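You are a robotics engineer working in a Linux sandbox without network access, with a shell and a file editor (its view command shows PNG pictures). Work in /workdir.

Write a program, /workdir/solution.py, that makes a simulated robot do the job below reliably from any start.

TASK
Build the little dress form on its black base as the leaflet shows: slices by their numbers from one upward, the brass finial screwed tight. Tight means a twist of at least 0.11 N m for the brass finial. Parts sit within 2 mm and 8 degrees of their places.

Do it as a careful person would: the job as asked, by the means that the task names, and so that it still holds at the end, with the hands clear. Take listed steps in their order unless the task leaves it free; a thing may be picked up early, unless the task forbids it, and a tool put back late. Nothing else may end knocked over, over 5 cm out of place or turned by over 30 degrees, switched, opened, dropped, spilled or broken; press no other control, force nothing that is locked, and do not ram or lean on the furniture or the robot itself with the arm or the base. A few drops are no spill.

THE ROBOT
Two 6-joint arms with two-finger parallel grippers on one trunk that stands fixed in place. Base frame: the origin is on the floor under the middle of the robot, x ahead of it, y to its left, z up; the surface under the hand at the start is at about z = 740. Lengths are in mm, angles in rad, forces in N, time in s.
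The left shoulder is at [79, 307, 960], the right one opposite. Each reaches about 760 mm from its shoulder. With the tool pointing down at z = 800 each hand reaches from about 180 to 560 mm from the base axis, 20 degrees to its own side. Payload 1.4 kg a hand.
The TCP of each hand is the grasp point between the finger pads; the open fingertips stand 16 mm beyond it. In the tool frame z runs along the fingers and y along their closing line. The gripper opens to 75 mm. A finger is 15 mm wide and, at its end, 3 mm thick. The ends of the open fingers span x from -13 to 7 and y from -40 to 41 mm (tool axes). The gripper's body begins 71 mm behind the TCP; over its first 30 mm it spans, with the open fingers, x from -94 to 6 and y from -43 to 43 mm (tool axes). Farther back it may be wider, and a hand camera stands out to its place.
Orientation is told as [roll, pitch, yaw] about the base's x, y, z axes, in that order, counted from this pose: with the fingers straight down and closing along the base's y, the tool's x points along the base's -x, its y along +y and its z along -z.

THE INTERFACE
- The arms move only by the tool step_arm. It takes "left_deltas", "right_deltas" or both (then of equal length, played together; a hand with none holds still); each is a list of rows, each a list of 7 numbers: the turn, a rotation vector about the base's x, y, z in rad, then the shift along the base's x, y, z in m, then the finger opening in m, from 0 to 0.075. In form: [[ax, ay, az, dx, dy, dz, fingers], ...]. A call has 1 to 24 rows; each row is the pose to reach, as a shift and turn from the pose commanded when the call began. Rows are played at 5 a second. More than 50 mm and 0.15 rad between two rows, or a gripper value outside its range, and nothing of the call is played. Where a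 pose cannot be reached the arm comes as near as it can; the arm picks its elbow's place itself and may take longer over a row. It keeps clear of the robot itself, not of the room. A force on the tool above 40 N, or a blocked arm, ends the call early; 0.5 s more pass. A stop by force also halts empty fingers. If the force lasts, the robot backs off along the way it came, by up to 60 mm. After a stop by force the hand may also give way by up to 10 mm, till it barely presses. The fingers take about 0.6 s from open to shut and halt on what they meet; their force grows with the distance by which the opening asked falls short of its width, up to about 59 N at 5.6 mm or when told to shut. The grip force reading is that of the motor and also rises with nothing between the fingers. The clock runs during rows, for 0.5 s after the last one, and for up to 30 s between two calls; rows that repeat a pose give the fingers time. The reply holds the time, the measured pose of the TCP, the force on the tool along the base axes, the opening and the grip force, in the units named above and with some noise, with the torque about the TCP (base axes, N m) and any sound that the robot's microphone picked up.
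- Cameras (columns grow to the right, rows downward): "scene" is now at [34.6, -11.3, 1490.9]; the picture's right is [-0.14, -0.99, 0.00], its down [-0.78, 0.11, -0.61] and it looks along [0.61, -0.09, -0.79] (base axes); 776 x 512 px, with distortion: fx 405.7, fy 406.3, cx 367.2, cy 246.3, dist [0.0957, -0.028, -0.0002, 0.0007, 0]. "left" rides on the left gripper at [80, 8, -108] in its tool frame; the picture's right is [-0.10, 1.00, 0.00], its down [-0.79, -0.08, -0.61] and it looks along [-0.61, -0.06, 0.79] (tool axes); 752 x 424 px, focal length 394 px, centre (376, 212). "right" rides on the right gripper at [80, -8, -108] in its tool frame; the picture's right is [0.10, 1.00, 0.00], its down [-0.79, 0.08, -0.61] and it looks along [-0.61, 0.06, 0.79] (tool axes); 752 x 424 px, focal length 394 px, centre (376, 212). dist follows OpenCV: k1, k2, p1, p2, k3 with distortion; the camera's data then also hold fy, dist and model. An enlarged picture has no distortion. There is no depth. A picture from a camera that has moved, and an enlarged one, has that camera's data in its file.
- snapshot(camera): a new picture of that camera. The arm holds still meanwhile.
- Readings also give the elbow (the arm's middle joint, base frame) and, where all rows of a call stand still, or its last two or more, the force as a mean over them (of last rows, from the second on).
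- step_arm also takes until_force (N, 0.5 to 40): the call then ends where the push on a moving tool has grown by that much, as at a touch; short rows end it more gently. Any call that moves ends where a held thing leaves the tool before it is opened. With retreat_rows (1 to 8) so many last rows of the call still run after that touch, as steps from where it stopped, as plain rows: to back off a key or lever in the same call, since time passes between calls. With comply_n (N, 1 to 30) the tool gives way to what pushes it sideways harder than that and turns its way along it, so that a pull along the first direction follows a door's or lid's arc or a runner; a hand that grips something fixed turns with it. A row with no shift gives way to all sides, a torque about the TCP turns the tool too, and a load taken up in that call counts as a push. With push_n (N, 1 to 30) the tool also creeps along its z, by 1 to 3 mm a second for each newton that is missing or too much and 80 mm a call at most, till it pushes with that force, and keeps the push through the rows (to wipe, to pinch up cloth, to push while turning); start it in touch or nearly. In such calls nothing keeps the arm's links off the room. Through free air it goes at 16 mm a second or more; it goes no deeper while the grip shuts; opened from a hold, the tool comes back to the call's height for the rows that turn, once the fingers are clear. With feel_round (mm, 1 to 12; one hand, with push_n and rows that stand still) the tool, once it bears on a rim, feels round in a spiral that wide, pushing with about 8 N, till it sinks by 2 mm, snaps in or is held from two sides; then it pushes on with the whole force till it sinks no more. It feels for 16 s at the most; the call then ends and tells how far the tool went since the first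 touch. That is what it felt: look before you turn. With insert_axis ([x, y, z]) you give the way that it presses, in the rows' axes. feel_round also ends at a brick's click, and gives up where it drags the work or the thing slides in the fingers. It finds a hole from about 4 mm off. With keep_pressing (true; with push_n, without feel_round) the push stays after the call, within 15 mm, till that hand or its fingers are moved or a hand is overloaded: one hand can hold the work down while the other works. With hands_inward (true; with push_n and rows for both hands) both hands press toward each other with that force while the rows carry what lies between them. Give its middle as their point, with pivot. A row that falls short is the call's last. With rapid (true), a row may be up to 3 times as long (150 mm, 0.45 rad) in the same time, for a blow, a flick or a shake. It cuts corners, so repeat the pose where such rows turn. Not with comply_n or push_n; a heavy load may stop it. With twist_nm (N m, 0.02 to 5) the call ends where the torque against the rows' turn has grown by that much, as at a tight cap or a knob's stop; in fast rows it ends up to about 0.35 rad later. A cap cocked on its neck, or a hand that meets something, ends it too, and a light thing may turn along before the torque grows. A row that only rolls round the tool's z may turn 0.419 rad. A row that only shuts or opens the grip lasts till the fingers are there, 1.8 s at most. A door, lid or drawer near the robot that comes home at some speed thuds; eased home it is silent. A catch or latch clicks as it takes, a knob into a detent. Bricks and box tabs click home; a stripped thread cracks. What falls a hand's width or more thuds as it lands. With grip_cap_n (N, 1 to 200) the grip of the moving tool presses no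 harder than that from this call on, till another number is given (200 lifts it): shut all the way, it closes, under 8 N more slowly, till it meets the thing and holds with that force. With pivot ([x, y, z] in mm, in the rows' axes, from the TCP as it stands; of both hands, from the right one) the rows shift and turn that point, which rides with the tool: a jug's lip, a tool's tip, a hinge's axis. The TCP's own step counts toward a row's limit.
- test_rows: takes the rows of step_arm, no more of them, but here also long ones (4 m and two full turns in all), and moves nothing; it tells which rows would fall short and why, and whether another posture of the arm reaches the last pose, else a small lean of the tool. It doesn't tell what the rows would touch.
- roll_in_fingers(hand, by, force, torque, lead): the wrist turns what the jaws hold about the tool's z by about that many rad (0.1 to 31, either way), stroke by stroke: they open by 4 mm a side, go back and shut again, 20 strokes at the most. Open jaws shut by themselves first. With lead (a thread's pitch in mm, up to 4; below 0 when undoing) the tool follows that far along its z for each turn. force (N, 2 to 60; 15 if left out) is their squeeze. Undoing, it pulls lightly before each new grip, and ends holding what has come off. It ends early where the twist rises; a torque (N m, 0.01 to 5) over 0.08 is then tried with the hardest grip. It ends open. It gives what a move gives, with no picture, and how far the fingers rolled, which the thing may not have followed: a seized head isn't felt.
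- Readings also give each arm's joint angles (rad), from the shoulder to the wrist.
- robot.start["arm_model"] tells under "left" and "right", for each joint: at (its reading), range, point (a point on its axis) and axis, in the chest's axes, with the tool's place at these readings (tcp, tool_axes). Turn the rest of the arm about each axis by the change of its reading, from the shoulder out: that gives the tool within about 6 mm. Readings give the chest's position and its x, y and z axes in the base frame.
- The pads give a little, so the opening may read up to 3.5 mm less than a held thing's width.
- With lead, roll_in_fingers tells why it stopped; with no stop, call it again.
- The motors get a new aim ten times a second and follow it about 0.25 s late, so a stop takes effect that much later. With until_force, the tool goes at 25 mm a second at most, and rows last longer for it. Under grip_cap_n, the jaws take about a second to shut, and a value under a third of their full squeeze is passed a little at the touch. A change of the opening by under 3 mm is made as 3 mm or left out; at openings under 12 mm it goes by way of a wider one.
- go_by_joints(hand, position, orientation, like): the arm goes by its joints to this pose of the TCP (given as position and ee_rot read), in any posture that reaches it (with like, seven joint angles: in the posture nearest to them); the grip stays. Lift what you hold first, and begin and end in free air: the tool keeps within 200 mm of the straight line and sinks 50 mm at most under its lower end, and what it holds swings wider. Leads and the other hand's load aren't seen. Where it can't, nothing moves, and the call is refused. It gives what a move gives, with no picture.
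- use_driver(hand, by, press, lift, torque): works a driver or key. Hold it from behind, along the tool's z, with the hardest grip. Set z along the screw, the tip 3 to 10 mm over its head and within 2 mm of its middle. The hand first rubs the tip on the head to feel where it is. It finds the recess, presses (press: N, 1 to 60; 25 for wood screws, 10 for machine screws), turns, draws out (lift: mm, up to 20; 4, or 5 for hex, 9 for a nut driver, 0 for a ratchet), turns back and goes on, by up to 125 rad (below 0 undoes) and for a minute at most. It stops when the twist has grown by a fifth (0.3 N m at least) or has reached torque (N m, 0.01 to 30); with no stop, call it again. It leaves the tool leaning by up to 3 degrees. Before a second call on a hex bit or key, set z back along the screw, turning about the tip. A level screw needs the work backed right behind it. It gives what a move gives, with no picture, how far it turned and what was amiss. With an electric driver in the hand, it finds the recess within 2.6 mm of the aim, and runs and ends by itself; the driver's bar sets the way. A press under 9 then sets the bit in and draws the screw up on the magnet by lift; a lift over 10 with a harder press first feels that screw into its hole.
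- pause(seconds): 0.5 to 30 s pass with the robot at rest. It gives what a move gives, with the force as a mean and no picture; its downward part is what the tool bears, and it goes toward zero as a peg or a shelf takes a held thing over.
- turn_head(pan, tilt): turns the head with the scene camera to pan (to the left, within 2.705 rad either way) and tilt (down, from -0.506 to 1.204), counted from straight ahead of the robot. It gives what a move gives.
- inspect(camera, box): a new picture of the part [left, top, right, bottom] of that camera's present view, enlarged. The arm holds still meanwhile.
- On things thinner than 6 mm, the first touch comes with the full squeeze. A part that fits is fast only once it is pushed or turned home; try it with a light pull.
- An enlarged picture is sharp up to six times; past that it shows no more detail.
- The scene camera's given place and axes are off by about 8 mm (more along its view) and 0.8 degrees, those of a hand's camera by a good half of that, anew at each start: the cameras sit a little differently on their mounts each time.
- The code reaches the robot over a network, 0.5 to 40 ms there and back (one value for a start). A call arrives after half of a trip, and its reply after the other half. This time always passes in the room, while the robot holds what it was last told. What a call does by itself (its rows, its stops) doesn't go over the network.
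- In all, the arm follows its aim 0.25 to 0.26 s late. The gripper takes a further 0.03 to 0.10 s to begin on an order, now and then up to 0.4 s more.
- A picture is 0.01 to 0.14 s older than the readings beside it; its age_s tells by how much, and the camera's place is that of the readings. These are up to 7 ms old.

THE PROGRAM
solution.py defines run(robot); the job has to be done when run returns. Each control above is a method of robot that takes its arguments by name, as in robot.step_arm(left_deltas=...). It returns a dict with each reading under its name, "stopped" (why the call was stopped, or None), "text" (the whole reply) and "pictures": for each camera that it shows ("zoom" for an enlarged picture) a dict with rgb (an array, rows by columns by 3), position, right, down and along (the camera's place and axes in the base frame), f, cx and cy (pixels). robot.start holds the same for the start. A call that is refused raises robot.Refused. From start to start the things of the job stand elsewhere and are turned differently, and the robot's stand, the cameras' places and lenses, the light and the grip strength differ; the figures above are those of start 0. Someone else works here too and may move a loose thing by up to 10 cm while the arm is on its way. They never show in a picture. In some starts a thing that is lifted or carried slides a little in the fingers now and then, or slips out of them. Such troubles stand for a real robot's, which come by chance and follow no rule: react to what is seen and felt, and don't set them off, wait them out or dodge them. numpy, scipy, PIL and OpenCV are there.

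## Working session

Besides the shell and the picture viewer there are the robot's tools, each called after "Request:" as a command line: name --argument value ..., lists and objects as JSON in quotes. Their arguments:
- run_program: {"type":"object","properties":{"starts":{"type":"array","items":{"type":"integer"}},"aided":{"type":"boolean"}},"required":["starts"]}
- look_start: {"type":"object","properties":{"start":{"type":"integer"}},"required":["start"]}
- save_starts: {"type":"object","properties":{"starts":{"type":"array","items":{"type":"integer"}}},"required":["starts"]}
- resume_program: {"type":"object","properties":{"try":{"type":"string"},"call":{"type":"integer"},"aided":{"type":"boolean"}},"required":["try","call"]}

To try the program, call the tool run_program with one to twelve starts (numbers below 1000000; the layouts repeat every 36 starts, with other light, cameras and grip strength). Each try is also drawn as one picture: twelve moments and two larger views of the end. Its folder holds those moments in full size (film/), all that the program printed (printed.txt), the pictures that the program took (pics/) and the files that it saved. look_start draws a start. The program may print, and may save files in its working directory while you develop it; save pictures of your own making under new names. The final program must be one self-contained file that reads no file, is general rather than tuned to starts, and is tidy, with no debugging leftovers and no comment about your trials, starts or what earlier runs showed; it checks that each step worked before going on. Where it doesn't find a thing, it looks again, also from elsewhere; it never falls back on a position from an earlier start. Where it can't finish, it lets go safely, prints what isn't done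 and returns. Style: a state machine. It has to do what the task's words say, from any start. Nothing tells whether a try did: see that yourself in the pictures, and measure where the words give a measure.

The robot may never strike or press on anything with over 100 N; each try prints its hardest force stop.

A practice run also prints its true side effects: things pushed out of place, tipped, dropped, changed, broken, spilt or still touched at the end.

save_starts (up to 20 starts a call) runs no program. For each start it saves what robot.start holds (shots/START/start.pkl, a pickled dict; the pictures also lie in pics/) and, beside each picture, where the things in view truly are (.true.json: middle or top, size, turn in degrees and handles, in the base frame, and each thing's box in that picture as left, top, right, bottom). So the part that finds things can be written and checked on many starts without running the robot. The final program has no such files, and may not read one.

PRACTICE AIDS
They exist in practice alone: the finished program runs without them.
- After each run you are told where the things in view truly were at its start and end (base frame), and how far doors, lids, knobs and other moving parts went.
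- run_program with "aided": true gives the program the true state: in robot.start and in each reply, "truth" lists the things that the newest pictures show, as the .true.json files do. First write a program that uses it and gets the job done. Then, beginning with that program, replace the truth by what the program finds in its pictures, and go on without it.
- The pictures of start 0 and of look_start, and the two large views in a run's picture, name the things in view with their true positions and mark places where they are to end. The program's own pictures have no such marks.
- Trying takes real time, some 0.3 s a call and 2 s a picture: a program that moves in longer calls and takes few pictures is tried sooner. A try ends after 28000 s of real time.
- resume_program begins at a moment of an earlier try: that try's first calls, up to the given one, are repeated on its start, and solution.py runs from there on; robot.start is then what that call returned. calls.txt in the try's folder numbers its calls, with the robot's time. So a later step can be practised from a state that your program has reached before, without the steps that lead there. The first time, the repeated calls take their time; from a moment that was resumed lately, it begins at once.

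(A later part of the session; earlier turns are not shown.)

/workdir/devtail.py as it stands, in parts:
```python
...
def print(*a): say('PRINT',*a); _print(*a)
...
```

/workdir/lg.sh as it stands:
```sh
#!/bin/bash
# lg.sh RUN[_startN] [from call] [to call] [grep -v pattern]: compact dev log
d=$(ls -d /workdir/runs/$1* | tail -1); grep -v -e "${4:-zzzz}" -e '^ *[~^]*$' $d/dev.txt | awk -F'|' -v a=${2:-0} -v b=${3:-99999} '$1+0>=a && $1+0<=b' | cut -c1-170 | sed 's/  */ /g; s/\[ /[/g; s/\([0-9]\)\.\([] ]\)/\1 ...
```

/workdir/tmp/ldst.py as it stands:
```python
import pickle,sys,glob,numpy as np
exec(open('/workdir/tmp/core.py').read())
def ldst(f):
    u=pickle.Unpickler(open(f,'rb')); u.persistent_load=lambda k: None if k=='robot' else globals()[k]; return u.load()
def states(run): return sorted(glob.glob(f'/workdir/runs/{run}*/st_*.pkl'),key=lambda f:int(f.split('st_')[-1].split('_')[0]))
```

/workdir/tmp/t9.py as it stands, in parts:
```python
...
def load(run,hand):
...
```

```bash
cd /workdir; ./lg.sh 040_start11 990 1030 | cut -c1-150; cd tmp; python3 - <<'E'
from ldst import *
np.set_printoptions(precision=1,suppress=True,linewidth=220)
L,F=pickle.load(open('/workdir/runs/040_start11/log.pkl','rb'))
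for e in L[992:1026]:
    r=e['r']
    if e['name']=='step_arm': print(e['n'],len(e['args']['right_deltas']),np.array(r['right_position']),np.degrees(r['right_ee_rot']),r['right_opening'],r['right_gripper_force'],e['args'].get('grip_cap_n',''))
E
```

```text
992|398|1462 posture 46 48 [-0.5 -3] -3.4 s5:43,58,-5 s7:44,58,-3 s9:44,58,-5 nk:44,57,-5 fl:44,57,186
995|399|1467 measure 59 68 yaw 14 [435.6 -152.2 1030.6] tw -6 rise 0.69 neck[444 -143 1021] y-95 t0 finial[444 -143 1045] y96 t0
1001|399|1476 grip 21.1 21.8 15 0.68
1004|399|1492 turn False yaw 18 [-2.7, -2.4, 0.7] [0.02, -0.12, 0.17]
1007|400|1497 measure 65 69 yaw 75 [435.7 -152.2 1030.9] tw -11 rise 0.76 neck[443 -141 1021] y-99 t0 finial[443 -141 1045] y92 t0
1010|402|1498 posture 46 49 [-1.2 -1] -7.9 s5:43,59,-10 s7:43,58,-10 s9:43,58,-9 nk:43,59,-9 fl:43,59,182
1013|403|1503 measure 60 52 yaw 10 [436 -149.9 1030.2] tw -10 rise 1.19 neck[443 -141 1021] y-99 t0 finial[443 -141 1045] y92 t0
1016|403|1508 grip 21.1 21.8 15 0.52
1019|403|1524 turn False yaw 18 [-4.3, -4.6, -0.6] [0.06, -0.1, 0.14]
1022|404|1529 measure 62 57 yaw 75 [435.9 -149.3 1030.2] tw -11 rise 1.41 neck[442 -141 1021] y-99 t0 finial[442 -141 1045] y91 t0
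1025|406|1530 posture 44 53 [-2.1 -0.5] -8.9 s5:43,59,-9 s7:43,58,-9 s9:42,60,-9 nk:42,59,-9 fl:42,59,181
1028|407|1536 measure 61 58 yaw 9 [436 -150.1 1030] tw -10 rise 1.38 neck[442 -141 1021] y-99 t0 finial[442 -141 1045] y91 t0
993 3 [ 439.6 -159.8 1058.8] [  0.9 -56.1  76.7] 41.6 0.0 
994 15 [ 436.7 -146.8 1051.2] [  1.3 -55.4  14.9] 41.6 0.2 
996 4 [ 437.8 -145.2 1048.4] [  1.8 -55.   14.8] 41.6 0.0 
997 4 [ 438.  -144.  1049.1] [  2.4 -55.1  14.7] 41.6 0.0 
998 4 [ 437.1 -144.7 1048.4] [  1.4 -54.8  15.9] 41.6 0.1 
999 4 [ 437.8 -145.5 1051.7] [  1.1 -55.6  16.3] 41.6 0.0 
1000 4 [ 437.8 -145.2 1051.6] [  2.3 -55.5  14.7] 41.6 0.1 
1001 2 [ 437.8 -145.2 1051.7] [  2.3 -55.6  14.7] 21.1 15.1 
1002 24 [ 439.2 -135.7 1050.5] [  1.4 -55.4  -5.7] 20.5 13.1 
1003 24 [ 439.3 -137.3 1050.7] [  1.4 -55.4   2.2] 20.5 13.3 
1004 21 [ 438.3 -141.1 1051.6] [  0.9 -55.7  18.7] 20.5 13.2 
1005 2 [ 438.7 -141.7 1051.8] [  1.  -55.7  18.5] 41.6 0.0 
1006 15 [ 444.8 -147.5 1051.5] [  0.7 -56.5  76.6] 41.6 0.1 
1008 3 [ 437.4 -183.5 1076.1] [ -0.1 -56.2  76.7] 41.6 0.2 
1011 3 [ 438.5 -157.8 1053.8] [  2.1 -56.   75.4] 41.6 0.1 
1012 16 [ 437.2 -142.4 1049.4] [  1.3 -55.3  10.4] 41.6 0.1 
1014 4 [ 438.7 -142.7 1050.7] [  2.4 -55.7   9.1] 41.6 0.0 
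1015 4 [ 438.6 -142.5 1050.7] [  2.5 -55.7   9. ] 41.6 0.0 
1016 2 [ 438.6 -142.7 1050.7] [  2.5 -55.7   9. ] 21.1 13.6 
1017 24 [ 439.7 -135.3 1050.2] [  1.4 -55.2  -1.3] 20.5 11.9 
1018 24 [ 439.6 -135.8 1050.7] [  1.4 -55.    6.7] 20.5 11.8 
1019 22 [ 438.5 -140.1 1050.6] [  0.9 -55.6  18.4] 20.5 10.7 
1020 2 [ 438.7 -140.7 1050.8] [  1.  -55.7  18.1] 41.6 0.2 
1021 15 [ 444.8 -146.8 1051.9] [  0.7 -56.2  76.3] 41.6 0.0 
1023 3 [ 434.9 -182.7 1078.6] [ -0.1 -56.4  77. ] 41.6 0.1 
1026 3 [ 440.  -155.  1057.8] [  0.8 -56.4  76.7] 41.6 0.0 
```

```bash
cd /workdir && wc -l src/*.py && cat src/h_wrench.py
```

```text
   162 src/a_geometry.py
   181 src/b_shapes.py
   168 src/c_view.py
   289 src/d_arm.py
   377 src/e_plan.py
    79 src/f_gauge.py
   255 src/g_survey.py
   115 src/h_wrench.py
   410 src/i_job.py
  2036 total
# ---------------------------------------------------------------- turning the finial

WRENCH_PITCH = np.radians(55)
KNURL = 21.8  # the finial's width where it is gripped


def knurl_grip(point, yaw):
    return shift(*point) @ pinch((0, 0, 9.0), yaw, WRENCH_PITCH, 5.0)


def stroke_range(room, arm):
    """The tool yaws, the lowest and the highest, between which an arm can turn the finial in one grip."""
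    yaws = np.radians(np.arange(-120, 121, 3))
    Q = arm.solve(np.array([knurl_grip(room.seat("finial")[:3, 3] + 3 * UP, yaw) for yaw in yaws]))
    runs = ndimage.label((slack(Q) > 0.14) & (room.clearance(arm, Q, room.posts(), 42, tips=False) > 3))[0]
    yaws = yaws[runs == np.bincount(runs, runs > 0).argmax()] if runs.any() else np.zeros(1)
    spare = max(yaws[-1] - yaws[0] - 1.9, 0) / 2
    return yaws[0] + spare, yaws[-1] - spare


class Wrench:
    """An arm that grips the finial from the side and swings round it."""

    def __init__(self, arm, span, top):
        self.arm, (self.low, self.high) = arm, span
        self.top, self.rise, self.yaw = top, 6.5, self.low  # the disc's top, the finial's height over it, the tool's yaw
        self.centres = {}  # where this arm finds the axis of the undisturbed stack, by the tool's yaw

    @property
    def point(self):
        return self.top[:3, 3] + self.rise * UP

    @property
    def bearing(self):
        return np.arctan2(self.top[1, 3], self.top[0, 3])

    @property
    def aside(self):
        """The end of the stroke at which the head sees the stack best."""
        return max(self.low, self.high, key=lambda yaw: abs(yaw - self.bearing))

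    def centre(self, yaw):
        yaws = sorted(self.centres)
        return np.array([np.interp(yaw, yaws, axis) for axis in np.array([self.centres[y] for y in yaws]).T])

    def path(self, yaw, step, change=np.zeros(3)):
        shares = np.linspace(0, 1, int(abs(yaw - self.yaw) / step) + 2)[1:]
        return self.arm.solve(np.array([knurl_grip(self.point + t * change, self.yaw + t * (yaw - self.yaw)) for t in shares]))

    def measure(self):
        """Find the top of the stack and the finial on it."""
        view = self.arm.look(self.top[:3, 3] - 8 * UP, 44)
        view.covers.append((SHAPE["finial"], shift(z=self.rise) @ self.top))
        below = view.find(TOP, self.top, weights([0.01, 0.01, 0.05], 2.5), 7, turn(2, [-0.3, -0.15, 0, 0.15]))
        view.covers[-1] = TOP, below.pose
        above = view.find(SHAPE["finial"], below.pose @ shift(z=self.rise), weights(0.01, [0.3, 0.3, 2]), 3)
        if min(below.quality, above.quality) < 0.33:
            raise Trouble("the finial is not to be seen on its stud")
        self.top = standing(*below.pose[:2, 3], heading(below.pose), below.pose[2, 3])
        self.rise = above.pose[2, 3] - below.pose[2, 3]

    def swing(self, yaw):
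        """Go round the finial with open jaws and look at it from there."""
        change = self.centre(yaw) - self.centre(self.yaw) if self.centres else np.zeros(3)
        self.arm.follow(self.path(yaw, 0.12, change), exact=True)
        self.top, self.yaw = shift(*change) @ self.top, yaw
        self.measure()

    @contextmanager
    def out_of_sight(self):
        """Draw the open fingers off the finial for the while."""
        self.arm.withdraw(knurl_grip(self.point, self.yaw) @ shift(z=-42))
        yield
        self.arm.glide(knurl_grip(self.point, self.yaw) @ shift(z=-10))

    def take(self, yaw, force, within=1.6):
        for _ in range(3):
            self.swing(yaw)
            if self.arm.settle(knurl_grip(self.point, yaw), within, scale=(15, 15, 10, 1, 1, 0.8), tries=8) < 3.2:
                return self.arm.grip(KNURL, force)
        raise Trouble("the fingers do not get to it")

    def recentre(self, offset, heading):
        """Take in how the head sees the top: this far off the base's axis and turned to this heading."""
        error = self.top[:3, 3] - offset - self.centre(self.yaw)
        self.centres = {yaw: centre + error for yaw, centre in self.centres.items()}
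        self.top = standing(*self.top[:2, 3], heading, self.top[2, 3])

    def centre_top(self):
        """Push the top, with the finial in the grip, onto the base's axis."""
        for _ in range(3):
            self.measure()
            change = (self.centre(self.yaw) - self.top[:3, 3]) * [1, 1, 0]
            if norm(change) < 0.5:
                return
            self.arm.settle(shift(*change) @ self.arm.pose, 0.4, scale=(10, 10, 10, 1, 1, 0.4), tries=2)

    def release(self):
        self.arm.jaws(42)

    def turn(self, yaws, **options):
        """Turn the gripped finial through these tool yaws, over the stack's axis; true if a twist limit ended it."""
        path = []
        for yaw in yaws:
            change = (self.centre(yaw) - self.top[:3, 3]) * [1, 1, 0] + (self.centre(yaw) - self.centre(self.yaw)) * UP
            steps = self.path(yaw, 0.08, change)
            path += [*steps, steps[-1]]
            self.top, self.yaw = shift(*change) @ self.top, yaw
        stopped = self.arm.follow(path, free=False, **options)
        if stopped:
            self.yaw = heading(self.arm.pose @ DOWN)
            self.top = shift(*self.centre(self.yaw) - self.top[:3, 3]) @ self.top
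        return stopped
```

```bash
cd /workdir && cat src/g_survey.py && cat tmp/form.py
```

```text
# ---------------------------------------------------------------- surveying the table with the scene camera

CELL = 3.0
GRID = np.stack(np.meshgrid(np.arange(150, 1100, CELL), np.arange(-1000, 1000, CELL), TABLE + 4, indexing="ij"), -1)[:, :, 0]
IN_REACH = np.min([norm(GRID - shoulder(hand)) for hand in SIDE], 0) < 850
LARGE = 16000.0  # a blob of more square mm than this is no single part
ALL_ROUND = turn(2, np.radians(np.arange(0, 360, 15)))
DIRECTIONS = turn(2, 2.39996 * np.arange(150)) @ turn(1, np.arccos(np.linspace(1, -1, 150)))  # evenly over the sphere
RECOGNISED = 0.42  # the least score with which a part is taken for found
SURE = 0.62  # the score that leaves no doubt
NUMERALS = (  # as printed on the slices: a bit for each square mm, a word for each row
    "070 0f0 3f0 770 670 070 070 070 070 070 070 070 070 070 7ff 7ff",
    "020 1fc 3fe 70e 70e 00e 00e 01c 078 0f0 1e0 3c0 380 780 7fe 7fe",
    "060 3fc 3fe 70e 20e 00e 01c 0f8 0fc 01e 00e 60e 70e 7fe 3fc 1f8",
    "010 03c 07c 07c 0dc 0dc 19c 39c 31c 61c e1f fff fff 01c 01c 01c",
    "3fc 3fe 3fc 300 700 700 7fc 7fe 78e 00f 007 007 70e 79e 3fc 0f0",
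    "000 000 000 3e0 660 600 c00 fe0 e60 e30 630 666 3e6 000 000 000",
    "7fe 7ff 7fe 00e 00c 01c 038 038 070 070 0e0 0e0 0e0 1c0 1c0 1c0",
    "0f0 3fc 39e 70e 70e 70e 39c 1f8 3fc 70e 70e 706 70e 78e 3fc 0f0",
    "000 000 000 3c0 660 e60 c30 670 7f0 330 060 666 7c6 000 000 000")


@dataclass
class Find:
    name: str
    score: float
    pose: np.ndarray
    view: View
    eye: np.ndarray
    fallen: bool = False

    @property
    def place(self):
        return self.pose if self.fallen else laid_flat(self.name, self.pose, self.eye)


def legibility(view, name, T):
    """How well the top of a slice at pose T shows its number on both sides of the peg."""
    ink = np.float32([[int(bit) for bit in f"{int(row, 16):012b}"] for row in NUMERALS[SLICES.index(name)].split()])
    x, y = np.meshgrid(np.arange(-28.5, 29), np.arange(9.5, -10, -1))
    face = view.sample(view.tones(), view.project(apply(T, np.stack([x, y, 0 * x + HEIGHT[name]], -1)))).mean(2)
    match = cv2.matchTemplate(-face, cv2.GaussianBlur(np.pad(ink, 1), (0, 0), 0.5), cv2.TM_CCOEFF_NORMED)
    return max(0.0, match[:, :3].max() + match[:, -3:].max()) / 2


def silhouette(view, things):
    """The pixels that things, given as (shape, pose), cover."""
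    mask = np.zeros(view.rgb.shape[:2], np.uint8)
    for shape, T in things:
        for piece in shape.pieces:
            cv2.fillConvexPoly(mask, cv2.convexHull(view.project(apply(T, piece)).round().astype(np.int32)), 1)
    return mask > 0


def laid_flat(name, T, eye):
    """The resting pose that looks most like T from the eye."""
    flat = turn(2, heading(T @ inv(resting(name)))) @ resting(name)
    middle, wanted = apply(T, SHAPE[name].middle), apply(flat, SHAPE[name].middle)
    return shift(*eye + (middle - eye) * (wanted[2] - eye[2]) / (middle[2] - eye[2]) - wanted) @ flat


def appraise(view, name, fit, known=()):
    """A fit's score: how well it meets the edges, fills the blob that the known things leave and shows its number."""
    green, shape = view.tint(1, 0), OUTLINE[name]
    thing = view.brass() > 0.5 if shape.knurled else green < np.percentile(green, 80) - 0.13
    inside = silhouette(view, [(shape, fit.pose)])
    around = cv2.distanceTransform(np.uint8(~inside), cv2.DIST_L2, 3) < 5 * view.scale(fit.pose)
    overlap = (thing & inside).sum() / max(1, (thing & around & ~silhouette(view, known) | inside).sum())
    facing = unit(view.eye - fit.pose[:3, 3]) @ fit.pose[:3, 2]
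    share = 0.4 + 0.7 * legibility(view, name, fit.pose) if name in SLICES and facing > 0.25 else 1.0
    if name in KEYED and facing < -0.25:
        share = 0.9
    return share * np.sqrt(fit.quality) * overlap ** 2


def reversed_(name, T):
    """The pose with a part's front and back changed over."""
    return shift(*apply(T, SHAPE[name].middle * [2, 2, 0]) - T[:3, 3]) @ T @ turn(2, np.pi)


def recognise(view, point, width, names):
    """A find for each part that might, at rest on the table, make a blob of this half width."""
    for name in names:
        shape, rest = OUTLINE[name], resting(name)
        if not width - 22 < np.ptp(shape.points[:, 1]) / 2 < 2 * width + 6:
            continue
        prior = laid_flat(name, shift(*point - apply(rest, shape.middle)) @ rest, view.eye)
        turns = inv(rest) @ ALL_ROUND[:1 if name in ("neck", "disc") else None] @ rest
        fits = [view.find(shape, prior, weights([0.015, 0.015, 0.15], [8, 8, 6]), 8 + shape.radius / 3, turns)]
        if name in KEYED:
            fits.append(view.find(shape, reversed_(name, fits[0].pose), weights([0.015, 0.015, 0.05], 5), 4))
        for fit in fits:
            yield Find(name, appraise(view, name, fit), fit.pose, view, view.eye)


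def recognise_fallen(view, point, name, known):
    """The best find of a part that lies near a point in any posture, on the table or on the known things."""
    shape, trust = OUTLINE[name], weights(0.25, 10)
    rolls = ALL_ROUND[:1 if name in TURNED else 12]
    starts = []
    for T in (DIRECTIONS[:, None] @ rolls).reshape(-1, 4, 4):
        T = grounded(name, T)
        middle = apply(T, shape.middle)
        T = shift(*view.eye + (point - view.eye) * (middle[2] - view.eye[2]) / (point[2] - view.eye[2]) - middle) @ T
        starts.append(view.slide(shape, T, 8 + 0.6 * shape.radius, max(0.8, shape.radius / 25)))

    def best(poses, reaches):
        fits = [view.fit(shape, T, T, trust, reaches + (1.2, 0.8, 0.5, 0.35, 0.35)) for T in poses]
        return max((Find(name, appraise(view, name, fit, known), fit.pose, view, view.eye, True) for fit in fits),
                   key=lambda find: find.score)

    starts = [T for _, T in sorted(starts, key=lambda start: -start[0])[:20]]
    find = best(starts + [reversed_(name, T) for T in starts if name not in TURNED], (3, 3, 2, 2))
    upended = find.pose @ shift(z=HEIGHT[name]) @ turn(0, np.pi)
    turns = ALL_ROUND[::1 if name in TURNED else 12] if name in KEYED else WOBBLES
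    return best(np.concatenate([find.pose @ turns, upended @ turns]), (2,))


class Chart:
    """A plan of the table, made from one wide picture: where its top shows and where something stands on it."""

    def __init__(self, view):
        self.view, self.pixels = view, view.project(GRID)
        shown = view.inside(self.pixels, 1)
        green = np.where(shown, view.sample(view.tint(1, 0), self.pixels), -1)
        usual = np.percentile(green[shown & (GRID[..., 0] < 800)], 80)
        nearby = ndimage.maximum_filter(ndimage.uniform_filter(green, 7), 45)
        labels = ndimage.label(ndimage.binary_opening(green > np.clip(nearby, usual - 0.1, usual) - 0.12))[0]
        areas = np.bincount(labels[labels > 0], minlength=1)
        self.bare = (areas > areas.max() / 8)[labels]
        top = self.bare.astype(np.uint8)
        self.top = cv2.fillConvexPoly(top, cv2.convexHull(cv2.findNonZero(top)), 1) > 0 if top.any() else self.bare

    def behind(self, covers):
        """The cells that shapes, given as (shape, pose), hide."""
        return self.view.sample(np.float32(silhouette(self.view, covers)), self.pixels) > 0.5

    def blobs(self, known):
        """The middle cells and half widths of what stands on the table beside the known cells; lone things first."""
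        things = ndimage.binary_opening(self.top & ~self.bare & ~ndimage.binary_dilation(known), iterations=2)
        depth = ndimage.gaussian_filter(ndimage.distance_transform_edt(things) * CELL, 1.0)
        labels = ndimage.label(things)[0]
        large = np.bincount(labels.ravel()) * CELL ** 2 > LARGE
        peaks = (depth == ndimage.maximum_filter(depth, 9)) & (depth > 4) & (depth < 75) & IN_REACH
        return sorted(((cell, depth[cell]) for cell in zip(*np.nonzero(peaks))),
                      key=lambda blob: (large[labels[blob[0]]], -blob[1]))

    def furnish(self, room):
        """Tell the room of the large things on the table, of what may stand beyond it and of its free top."""
        def distance(cells):
            return ndimage.distance_transform_edt(~cells) * CELL

        def fence(cells, height):
            points = GRID[cells & ~ndimage.binary_erosion(cells) & IN_REACH, :2]
            points = points[np.unique((points // 20).astype(int), axis=0, return_index=True)[1]]
            return np.c_[points, np.full((len(points), 2), [8, TABLE + height])]

        depth = GRID[..., :2] @ room.base[:2, 1]
        depth -= depth[self.top].min()
        things = ndimage.binary_opening(self.top & ~self.bare & (distance(self.behind(room.covers())) > 25), iterations=3)
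        labels = ndimage.label(things)[0]
        large = [labels == k for k in np.nonzero(np.bincount(labels.ravel()) * CELL ** 2 > LARGE)[0] if k]
        fences = [fence(cells, 260 if depth[cells].max() > depth[self.top].max() - 120 else 80) for cells in large]
        beyond = distance(self.top)
        fences += [fence((abs(beyond - away) < CELL) & (depth > 170), height) for away, height in ((44, 112), (100, 260))]
        room.fixtures = np.concatenate(fences)
        free = (distance(sum(large, ~self.top)) > 55) & (norm(GRID[..., :2] - room.base[:2, 3]) < 480) & IN_REACH
        room.spots = GRID[::10, ::10, :2][free[::10, ::10]]


def search(eye, names, wanted, covers, lost=None):
    """Look at the blobs that the covers leave unexplained till the wanted parts are found; eye is the head or an arm.

    A lost part, given as its name and its last place, is sought near there, in any posture.
    """
    chart, views, found = Chart(eye.look()), [], {}
    known = chart.behind(covers + chart.view.covers)
    blobs = chart.blobs(known)[:45]
    if lost:
        blobs = sorted((blob for blob in blobs if norm((GRID[blob[0]] - lost[1])[:2]) < 330),
                       key=lambda blob: norm((GRID[blob[0]] - lost[1])[:2]))[:8]
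    for cell, width in blobs:
        if all(name in found and found[name].score > SURE for name in wanted):
            break
        if known[cell]:
            continue
        point, border = GRID[cell], 1.5 * SHAPE[lost[0]].radius + 8 if lost else 1.5 * width + 18
        view = next((view for view in views if view.inside(view.project(point), border * view.scale(shift(*point)))), None)
        if view is None:
            view = eye.look(point, max(70, border + 3))
            views.append(view)
        finds = list(recognise(view, point, width, names))
        if lost and max([find.score for find in finds], default=0) < 0.78:
            find = recognise_fallen(view, point, lost[0], covers)
            off = gap(find.pose, laid_flat(find.name, find.pose, find.eye))
            find.fallen = abs(lean(find.pose) - lean(resting(find.name))) > 0.07 or abs(off[5]) > 14
            find.score *= 0.93
            finds.append(find)
        best = max(finds, key=lambda find: find.score, default=None)
        if best and best.score > (found[best.name].score if best.name in found else RECOGNISED):
            found[best.name] = best
            known |= chart.behind([(SHAPE[best.name], best.pose)])
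    return list(found.values())


class Head:
    """The scene camera."""

    def __init__(self, robot):
        self.robot, self.lens, self.fix = robot, robot.start["pictures"]["scene"], np.eye(4)

    @property
    def camera(self):
        return camera_pose(self.lens) @ self.fix

    def aim(self, pan, tilt):
        self.robot.turn_head(pan=pan, tilt=tilt)
        self.lens = self.robot.snapshot(camera="scene")["pictures"]["scene"]

    def look(self, point=(500, 0, TABLE), radius=2000.0):
        box = zoom_box(self.lens, self.camera, point, radius)
        return View(self.robot.inspect(camera="scene", box=box)["pictures"]["zoom"], self.camera)

    def level(self, finds):
        """Correct the camera's height and lean, and the finds with it, so that the parts stand flat on the table."""
        rows, vague = [0, 1, 5], weights(0.05, 30)
        total, pull = weights(0.014, 10)[np.ix_(rows, rows)], np.zeros(3)
        for find in finds:
            fit = find.view.fit(OUTLINE[find.name], find.pose, find.pose, vague, (0.8, 0.5, 0.35, 0.35))
            x, y = fit.pose[:2, 3] - self.camera[:2, 3]
            rate = np.array([[1, 0, 0], [0, 1, 0], [y, -x, 1]])
            trust = inv(inv(fit.information / 4 + vague)[np.ix_(rows, rows)] + np.diag([0.005, 0.005, 2.0]) ** 2)
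            total += rate.T @ trust @ rate
            pull += rate.T @ trust @ gap(laid_flat(find.name, fit.pose, self.camera[:3, 3]), fit.pose)[rows]
        change = np.zeros(6)
        change[rows] = np.linalg.solve(total, pull)
        self.fix = inv(camera_pose(self.lens)) @ nudge(self.camera, change)
        for find in finds:
            find.pose, find.eye = self.camera @ inv(find.view.camera) @ find.pose, self.camera[:3, 3]

    def posture(self, room):
        """How the top of the finished stack stands against the base: its sideways offset and its twist."""
        seat, trust = room.seat("finial"), weights([0.004, 0.004, 0.3], [4, 4, 0.05])
        view = self.look(room.base[:3, 3], 75)
        view.covers = room.covers()
        base = view.find(SHAPE["base"], room.base, trust, 6)
        view = self.look(apply(seat, [0, 0, -25]), 65)
        view.covers = [(SHAPE["finial"], seat)]
        top = view.find(TOP, seat, trust, 12, turn(2, np.radians(np.arange(-80, 41, 8))))
        if top.quality < FAINT:
            raise Trouble("the top of the form is not to be seen")
        origin = base.pose if base.quality > FOUND else room.base
        return (top.pose - origin)[:3, 3] * [1, 1, 0], wrap(heading(top.pose) - heading(origin))


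TORSO_PARTS = SLICES + ("shoulder",)
def wall(name):
    shape = Shape(solids(name)[:1], markings(name))
    shape.usable = abs(shape.points[:, 2] - HEIGHT[name] / 2) < HEIGHT[name] / 2 - 0.5
    return shape
WALLS = {name: wall(name) for name in BANDS}

def seam_twist(view, name, T):
    rings = solids(name)[0]
    heights = np.linspace(0.15, 0.85, 12) * HEIGHT[name]
    seam = np.c_[0 * heights, np.interp(heights, rings[:, 0, 2], rings[:, 54, 1]), heights]
    angles = np.radians(np.arange(-16, 16.1, 0.25))
    tone = view.sample(view.tones(), view.project(np.array([apply(T @ R, seam) for R in turn(2, angles)]))).mean((1, 2))
    depth = ndimage.grey_closing(tone, 25) - tone
    return angles[ndimage.gaussian_filter1d(depth, 2).argmax()], depth.max()

def stance(views, room, base, top):
    levels = np.array([SEAT[name] for name in TORSO_PARTS])
    origin = pose(room.base[:3, :3], base[:3, 3])
    crown = gap(top, origin)[2:5]
    rows = np.outer((np.arange(len(levels)) + 4) / (len(levels) + 3), crown)
    def at(i): return nudge(origin @ shift(z=levels[i]), np.r_[0, 0, rows[i], 0])
    for _ in range(2):
        marks = []
        for name, shape in WALLS.items():
            i = TORSO_PARTS.index(name); view = views[i > 4]
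            view.covers = [(SHAPE[above], at(j)) for j, above in enumerate(TORSO_PARTS) if j > i]
            fit = view.find(shape, at(i), weights([0.002, 0.002, 0.05 if _ == 0 else 0.005], [2, 2, 0.05]), 3)
            if fit.quality < FAINT: raise Trouble(f'{name} q {fit.quality:.2f}')
            marks.append(np.r_[levels[i], gap(fit.pose, origin)[3:5]])
        marks = np.array([[0, 0, 0], *marks, [levels[-1], *crown[1:]]])
        rows[:, 1:] = np.array([np.interp(levels, marks[:, 0], axis) for axis in marks.T[1:]]).T
        for i, name in enumerate(TORSO_PARTS):
            rows[i, 0] += seam_twist(views[i > 4], name, at(i))[0]
    return rows
```

```bash
cd /workdir && cat src/i_job.py
```

```text
# ---------------------------------------------------------------- the job

SEATED = 1.25  # the finial's height over the disc, as measured, below which it is about to bear on it
TWIST_LIMIT = 0.2  # N m, as the wrist reckons it
WOUND_UP = np.radians(57)  # the joints' play is 38 degrees, and each degree more takes 0.0075 N m: over 0.14 N m
ROCKING = np.radians([36, -29, 23, -17, 12, -7, 3, 0])  # shares out the play of the joints between both ways
TRIES = ((0, 0), (0, 0), (1.2, 0), (-1.2, 0), (0, 1.2), (0, -1.2))  # how far aside a part is tried on its peg
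PATIENCE = 10  # setbacks for each part


def parked(arm):
    return shift(200, -520 * SIDE[arm.hand], 980) @ tool(-0.9 * SIDE[arm.hand], 0.1)


class Job:
    """A state machine: each state does one step, checks that it worked and returns the next state."""

    def __init__(self, robot):
        readings = dict(robot.start)
        self.robot, self.head, self.room = robot, Head(robot), Room()
        self.arms = [Arm(robot, hand, readings) for hand in SIDE]
        self.arms[1].twin, self.arms[0].twin = self.arms
        self.arm, self.move, self.gauge, self.wrench = self.arms[0], None, None, None
        self.near = None  # where the next part was last known to be
        self.setbacks = dict.fromkeys(ORDER, 0)
        self.calibrated = self.threaded = self.tight = False

    def run(self, state):
        while state:
            try:
                state = state()
            except (Trouble, self.robot.Refused) as trouble:
                print(f"{self.name}: {trouble}")
                self.setbacks[self.name] += 1
                if state in (self.pick, self.carry, self.insert, self.seat):
                    self.room.failed.append((self.name, self.arm.hand, self.move.grip))
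                patient = self.setbacks[self.name] <= PATIENCE
                state = None if state == self.give_up else self.recover if patient else self.give_up

    @property
    def name(self):
        """The part that is next to go on."""
        return ORDER[self.room.built]

    @property
    def holding(self):
        """Whether the working hand has a part that would fall if it were let go."""
        return bool(self.arm.load) and self.arm.width > 5 and not self.threaded

    def travel(self, arm, q, exact=False):
        arm.follow(self.room.route(arm, q), exact)

    def park(self, arm):
        q = joints(arm.hand, parked(arm))
        if norm(q - arm.q) > 0.15:
            self.travel(arm, q)

    def make_room(self, poses):
        """Park the idle arm if it is near any of these tool poses."""
        idle = self.arm.twin
        balls = arm_balls(self.arm, self.arm.solve(np.array([T @ shift(z=-b) for T in poses for b in (0, BACK_OFF)])), 75)
        if self.room.clearance(idle, idle.q, np.zeros((1, 4)), idle.opening, other=balls)[0] < 40:
            self.park(idle)

    def eyes(self):
        """The cameras that search the table, each brought to its place in turn; the hands come first now and then."""
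        def head():
            for pan, tilt in ((-0.1, 0.98), (-0.7, 1.05), (0.5, 1.05)):
                self.head.aim(pan, tilt)
                yield self.head

        def hands():
            base = self.room.base[:3, 3]
            middle = base + [50, 0, 0] if self.near is None else np.r_[self.near[:2], TABLE]
            arms = sorted(self.arms, key=lambda arm: norm(shoulder(arm.hand) - middle))
            for aside, arm in itertools.product((0, 280), arms):
                point = base + [50, -aside * SIDE[arm.hand], 0] if aside else middle
                self.travel(arm, self.room.lookout(arm, point, 0.5 * SIDE[arm.hand]), True)
                yield arm
                self.park(arm)

        for arm in self.arms:
            self.park(arm)
        if not self.calibrated:
            return head()
        return itertools.chain(*(hands(), head()) if self.setbacks[self.name] % 3 == 2 else (head(), hands()))

    # The states, in the order in which they are gone through.

    def begin(self):
        for arm in self.arms:
            arm.jump(joints(arm.hand, parked(arm)))
        return self.survey

    def survey(self):
        """Find the parts that are not charted, and any that have been moved; a doubtful find is sought further."""
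        room = self.room
        scores = dict.fromkeys(room.loose, SURE)
        for looks, eye in enumerate(self.eyes()):
            names = ORDER[room.built:]
            wanted = [name for name in names if scores.get(name, 0) < SURE]
            lost = (self.name, self.near) if self.near is not None else None
            finds = search(eye, names, wanted, room.covers(wanted), lost)
            if room.base is None and len(finds) > 8:
                self.head.level(finds)
            for find in finds:
                if find.score > scores.get(find.name, 0):
                    scores[find.name], room.loose[find.name] = find.score, find.place
            if "base" in room.loose:
                room.base, room.built = room.loose.pop("base"), 1
                Chart(eye.look()).furnish(room)
            needed = [self.name] if self.calibrated else ORDER[room.built:]
            if min(scores.get(name, 0) for name in needed) > SURE - 0.04 * (looks + 2 * (not self.calibrated)):
                break
        if self.name in room.loose:
            return self.choose if self.calibrated else self.calibrate
        if self.wrench:
            self.threaded = True
            return self.engage
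        self.setbacks[self.name] += PATIENCE // 3
        self.near = None if self.setbacks[self.name] > PATIENCE // 2 else self.near
        raise Trouble("it is nowhere to be seen")

    def calibrate(self):
        """Let each arm learn its errors by looking at its fingers and, from three sides, at the base."""
        for arm in self.arms:
            fingers_found = False
            for side in (0.0, -0.7, 0.7):
                self.travel(arm, self.room.lookout(arm, self.room.base[:3, 3], side), True)
                fingers_found = fingers_found or arm.find_fingers()
                arm.sight([SHAPE["base"]], self.room.base, "base", self.room.covers(), FAINT)
            self.park(arm)
        self.calibrated = True
        return self.choose

    def choose(self):
        if self.name not in self.room.loose:
            return self.survey
        self.move = self.room.plan(self.name, self.arms)
        self.arm, self.near = self.move.arm, self.room.loose[self.name][:3, 3]
        self.make_room([T @ self.move.grip.pose for T in (self.room.loose[self.name], self.move.goal)])
        return self.pick

    def pick(self):
        arm, name, grip, room = self.arm, self.name, self.move.grip, self.room
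        shape, charted = SHAPE[name], room.loose[name]
        shapes, fallen = [shape, OUTLINE[name]] if name == "finial" else [shape], not rests(name, charted)
        arm.opening = grip.opening
        self.travel(arm, arm.solve(charted @ grip.pose @ shift(z=-BACK_OFF)))
        del room.loose[name]
        covers = [cover for cover in room.covers() if norm((cover[1] - charted)[:2, 3]) < 200]
        seen = arm.sight(shapes, charted, name, covers, fallen=fallen)
        arm.glide(seen @ grip.pose @ shift(z=-28))
        seen = arm.sight(shapes, seen if fallen else charted, name, covers, fallen=fallen)
        arm.glide(shift(z=1) @ seen @ grip.pose, 8, exact=True)
        view = arm.look(apply(seen, shape.middle), shape.radius + 3)
        fit = view.find(shape, seen, weights(0.04, 2.5) if fallen else weights([0.008, 0.008, 0.02], 1.5), 5)
        if fit.quality < 0.33:
            raise Trouble("it is not between the fingers")
        if arm.settle(fit.pose @ grip.pose, 1.2) > 3.5:
            raise Trouble("the fingers do not get to it")
        hold = inv(arm.pose) @ fit.pose
        arm.grip(grip.width)
        arm.load = name, hold
        arm.glide(shift(z=35) @ arm.pose)
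        arm.find_load()
        if fallen:
            return self.stage
        return self.find_key if name == "neck" else self.replan if self.move.final else self.put_down

    def find_key(self):
        """The neck looks the same all round, so the other hand looks at the socket in its underside."""
        arm, watcher = self.arm, self.arm.twin
        side = SIDE[watcher.hand]
        self.travel(watcher, watcher.solve(shift(300, -300 * side, 980) @ tool(0.9 * side, 1.1)))
        self.travel(arm, self.room.showing(arm), True)
        fit = watcher.look(arm.held[:3, 3], 32).find(SOCKET, arm.held, weights(0.03, 4), 14, turn(2, np.arange(36) * np.pi / 18))
        if fit.quality < FOUND:
            raise Trouble("its socket is not to be seen")
        arm.load = "neck", arm.load[1] @ turn(2, heading(inv(arm.held) @ fit.pose))
        return self.replan

    def replan(self):
        """Plan the rest of the move with the grip as it has turned out."""
        self.move = self.room.plan(self.name, self.arms, self.arm)
        self.make_room([self.move.goal @ self.move.grip.pose])
        return self.carry if self.move.final else self.put_down

    def stage(self):
        """Plan to put the part down, with the grip as it has turned out."""
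        self.move = self.room.plan(self.name, self.arms, self.arm, stage=True)
        self.make_room([self.move.goal @ self.move.grip.pose])
        return self.put_down

    def put_down(self):
        """Set the part on the table, where it can be taken in a better grip."""
        arm, name, goal, shape = self.arm, self.name, self.move.goal, SHAPE[self.name]
        self.travel(arm, arm.solve(shift(z=35) @ goal @ inv(arm.load[1])))
        with suppress(Trouble):
            arm.find_load()
        arm.glide(shift(z=6) @ goal @ inv(arm.load[1]))
        arm.glide(shift(z=-2) @ goal @ inv(arm.load[1]), 3, True, False)
        held, self.near = arm.held, goal[:3, 3]
        arm.let_go()
        fit = arm.look(apply(held, shape.middle), shape.radius + 8).find(shape, held, weights(0.03, 3), 8)
        arm.withdraw(arm.pose @ shift(z=-45))
        if fit.quality > FOUND and rests(name, goal):
            self.room.loose[name] = laid_flat(name, fit.pose, (arm.pose @ arm.mount)[:3, 3])
        return self.choose

    def carry(self):
        """Bring the part over the stack and the other hand's camera to its side."""
        arm, watcher, room, goal = self.arm, self.arm.twin, self.room, self.move.goal
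        below, seat = stack(room.built), room.seat(self.name)
        above = shift(z=PEG_HEIGHT[ORDER[room.built - 1]] + 30) @ goal @ inv(arm.load[1])
        self.travel(arm, arm.solve(shift(*-20 * unit(above[:3, 2] * [1, 1, 0])) @ above))
        post = room.watch_post(watcher, arm, goal @ inv(arm.load[1]))
        if norm(post - watcher.q) > 0:
            self.travel(watcher, post, True)
        side_top = watcher.sight([below], seat, "stack", least=FAINT)
        arm.find_load()
        top = arm.sight([below], seat, "stack", least=FAINT)
        self.gauge = Gauge(arm, watcher, below, top, side_top, inv(seat) @ goal)
        self.gauge.hover(PEG_HEIGHT[ORDER[room.built - 1]] + 13)
        self.gauge.measure()
        return self.offer if self.name == "finial" else self.insert

    def insert(self):
        """Line the part up and lower it till the peg has gone in, trying a little to each side if it has not."""
        arm, gauge, peg = self.arm, self.gauge, PEG_HEIGHT[ORDER[self.room.built - 1]]
        for aside in TRIES:
            gauge.align(peg + 2.5, aside)
            height = gauge.sink(peg - 5, aside)
            if peg - 2 <= height < peg - 0.7:
                height = gauge.sink(peg - 6, aside)
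            if height < peg - 2:
                return self.seat
            arm.glide(shift(z=peg + 3 - height) @ arm.pose, 3, True)
        raise Trouble("it does not go onto the peg")

    def seat(self):
        if self.gauge.sink(-1) > 1.2 and self.gauge.sink(-3) > 2.5:
            raise Trouble("it does not go home")
        self.arm.let_go()
        return self.check

    def check(self):
        """See whether the released part sits on its seat; if it sits askew on the stack, it is taken again."""
        gauge, self.gauge, errors = self.gauge, None, []
        for error in gauge.released(self.name):
            if abs(error[5]) < 2.2 and norm(error[:2]) < 0.07:
                self.room.built, self.near = self.room.built + 1, None
                return self.choose
            errors.append(error)
        if errors:
            self.room.loose[self.name] = nudge(self.move.goal, errors[0])
        raise Trouble("it does not sit on its seat")

    def offer(self):
        """Lower the finial onto its stud. The thread takes it at a touch; after that, lifting it would lift the neck."""
        gauge, stud = self.gauge, PEG_HEIGHT["disc"]
        gauge.measure()
        for tried, aside in enumerate(TRIES):
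            caught = not gauge.align(stud + 4, aside, stud + 0.8) and tried
            self.threaded = True
            if gauge.sink(stud - 3.5, aside) < stud - 0.6 or caught:
                return self.thread
            self.threaded = False
        raise Trouble("it does not go onto its stud")

    def thread(self):
        """Give the finial its first turn in the grip in which it was brought."""
        arm, axis, start = self.arm, shift(*self.arm.held[:3, 3]), self.arm.pose
        self.gauge = None
        arm.follow(arm.solve(shift(z=-0.03 * np.arange(1, 13)) @ axis @ turn(2, -0.08 * np.arange(1, 13)) @ inv(axis) @ start), True, False)
        arm.let_go(45)
        return self.engage

    def engage(self):
        """Bring the arm with the longest stroke to the finial and let it find the stack's axis from both ends."""
        room, seat = self.room, self.room.seat("finial")
        self.arm = arm = max(self.arms, key=lambda arm: min(np.ptp(stroke_range(room, arm)), 1.45))
        rise, self.wrench = self.wrench.rise if self.wrench else 6.5, Wrench(arm, stroke_range(room, arm), seat)
        wrench, middle = self.wrench, np.mean(stroke_range(room, arm))
        wrench.rise, wrench.yaw, arm.opening = rise, middle, 42.0
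        self.park(arm.twin)
        room.loose["finial"] = shift(z=rise) @ seat
        self.travel(arm, arm.solve(knurl_grip(wrench.point, middle) @ shift(z=-45)), True)
        del room.loose["finial"]
        self.threaded = self.tight
        wrench.measure()
        self.threaded = True
        arm.glide(knurl_grip(wrench.point, middle), 8)
        centres = {}
        for yaw in (middle, wrench.low, wrench.high):
            wrench.swing(yaw)
            centres[yaw] = wrench.top[:3, 3]
        wrench.centres = centres
        return self.straighten if self.tight else self.screw

    def screw(self):
        """Run the finial down with a grip so light that it would slip before it forced anything."""
        wrench = self.wrench
        for _ in range(45):
            before = wrench.rise
            for _ in range(4):
                if wrench.rise < SEATED:
                    return self.tighten
                wrench.take(wrench.high, 12)
                wrench.turn([wrench.low])
                wrench.release()
            if before - wrench.rise < 0.25:
                break
        raise Trouble("it does not go down its thread")

    def tighten(self):
        """Turn till the twist stops the hand. The head checks that the stack is then wound up like a spring; where the
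        hand hides the stack from it, four stops at rising twists are the proof.
        """
        wrench, stops, stopped = self.wrench, 0, False
        for _ in range(11):
            wrench.take(wrench.low + 1.0 if stopped and stops % 2 else wrench.high, 30)
            stopped = wrench.turn([wrench.low], twist_nm=TWIST_LIMIT + 0.015 * stops)
            if stopped:
                stops += 1
                self.tight = stops >= 4
                with suppress(Trouble):
                    self.tight = self.head.posture(self.room)[1] < -WOUND_UP
                wrench.turn([min(wrench.yaw + 0.5, wrench.high)])
            wrench.release()
            if self.tight:
                return self.straighten
        raise Trouble("it does not get tight")

    def straighten(self):
        """Tightening has taken up the play of every joint one way: rock the top till it stands square over the base.

        A joint only slides sideways while it turns, so an offset is taken out by rocking anew about a corrected axis.
        """
        wrench, aim = self.wrench, np.zeros(3)
        for tried in range(10):
            wrench.swing(wrench.aside)
            with wrench.out_of_sight():
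                offset, twist = self.head.posture(self.room)
            if norm(offset) < 0.9 + 0.07 * tried and abs(twist) < np.radians(4.5):
                return self.finish
            if tried and twist < -np.radians(10):  # the stack has not followed the finial back, which has undone it
                self.tight = False
                raise Trouble("it has come loose")
            wholly = abs(twist) > np.radians(4.5) or norm(offset) > 1.8
            if wholly and tried:
                aim = np.clip(aim - 0.7 * offset, -5, 5)
            wrench.recentre(offset - aim * wholly, heading(self.room.base) + twist)
            swings = (ROCKING if wholly else ROCKING[-4:]) - twist
            start = (wrench.low + wrench.high - max(swings.max(), 0) - min(swings.min(), 0)) / 2
            wrench.take(start, 15, 1.0)
            wrench.turn(start + swings)
            wrench.top = wrench.top @ turn(2, -twist)
            if not wholly:
                wrench.centre_top()
            wrench.release()
        raise Trouble("the form does not stand square")

    def finish(self):
        self.arm.let_go(70)
        for arm in self.arms:
            self.park(arm)
        offset, twist = self.head.posture(self.room)
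        print(f"Built, with the finial tight; the top stands {norm(offset):.1f} mm and {np.degrees(twist):.0f} degrees off.")

    def recover(self):
        """After a setback: get clear, then go on from what is still known."""
        arm = self.arm
        if self.room.base is None:
            return self.begin
        if arm.load:
            self.near = arm.held[:3, 3]
        if self.holding:
            self.gauge, found = None, False
            arm.withdraw(shift(z=25) @ arm.pose)
            with suppress(Trouble):
                arm.find_load()
                found = True
            again = found and self.move.final and self.setbacks[self.name] % 2 and self.name != "neck"
            return self.replan if again else self.stage
        if norm(joints(arm.hand, parked(arm)) - arm.q) > 0.15:
            arm.let_go(50)
        if self.threaded:
            return self.engage
        return self.check if self.gauge else self.choose if self.calibrated else self.survey

    def give_up(self):
        """Say what is not done, put down what is in the hand and get clear."""
        if self.threaded:
            print("Not done: " + ("the form is not squared up" if self.tight else "the finial is not screwed tight"))
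        else:
            print("Not done, for they are not put on: " + ", ".join(ORDER[self.room.built:]))
        if self.holding:
            self.arm.withdraw(shift(z=25) @ self.arm.pose)
            self.stage()
            self.put_down()
        elif norm(joints(self.arm.hand, parked(self.arm)) - self.arm.q) > 0.15:
            self.arm.let_go(50)
        for arm in self.arms:
            self.park(arm)


def run(robot):
    job = Job(robot)
    job.run(job.begin)
```

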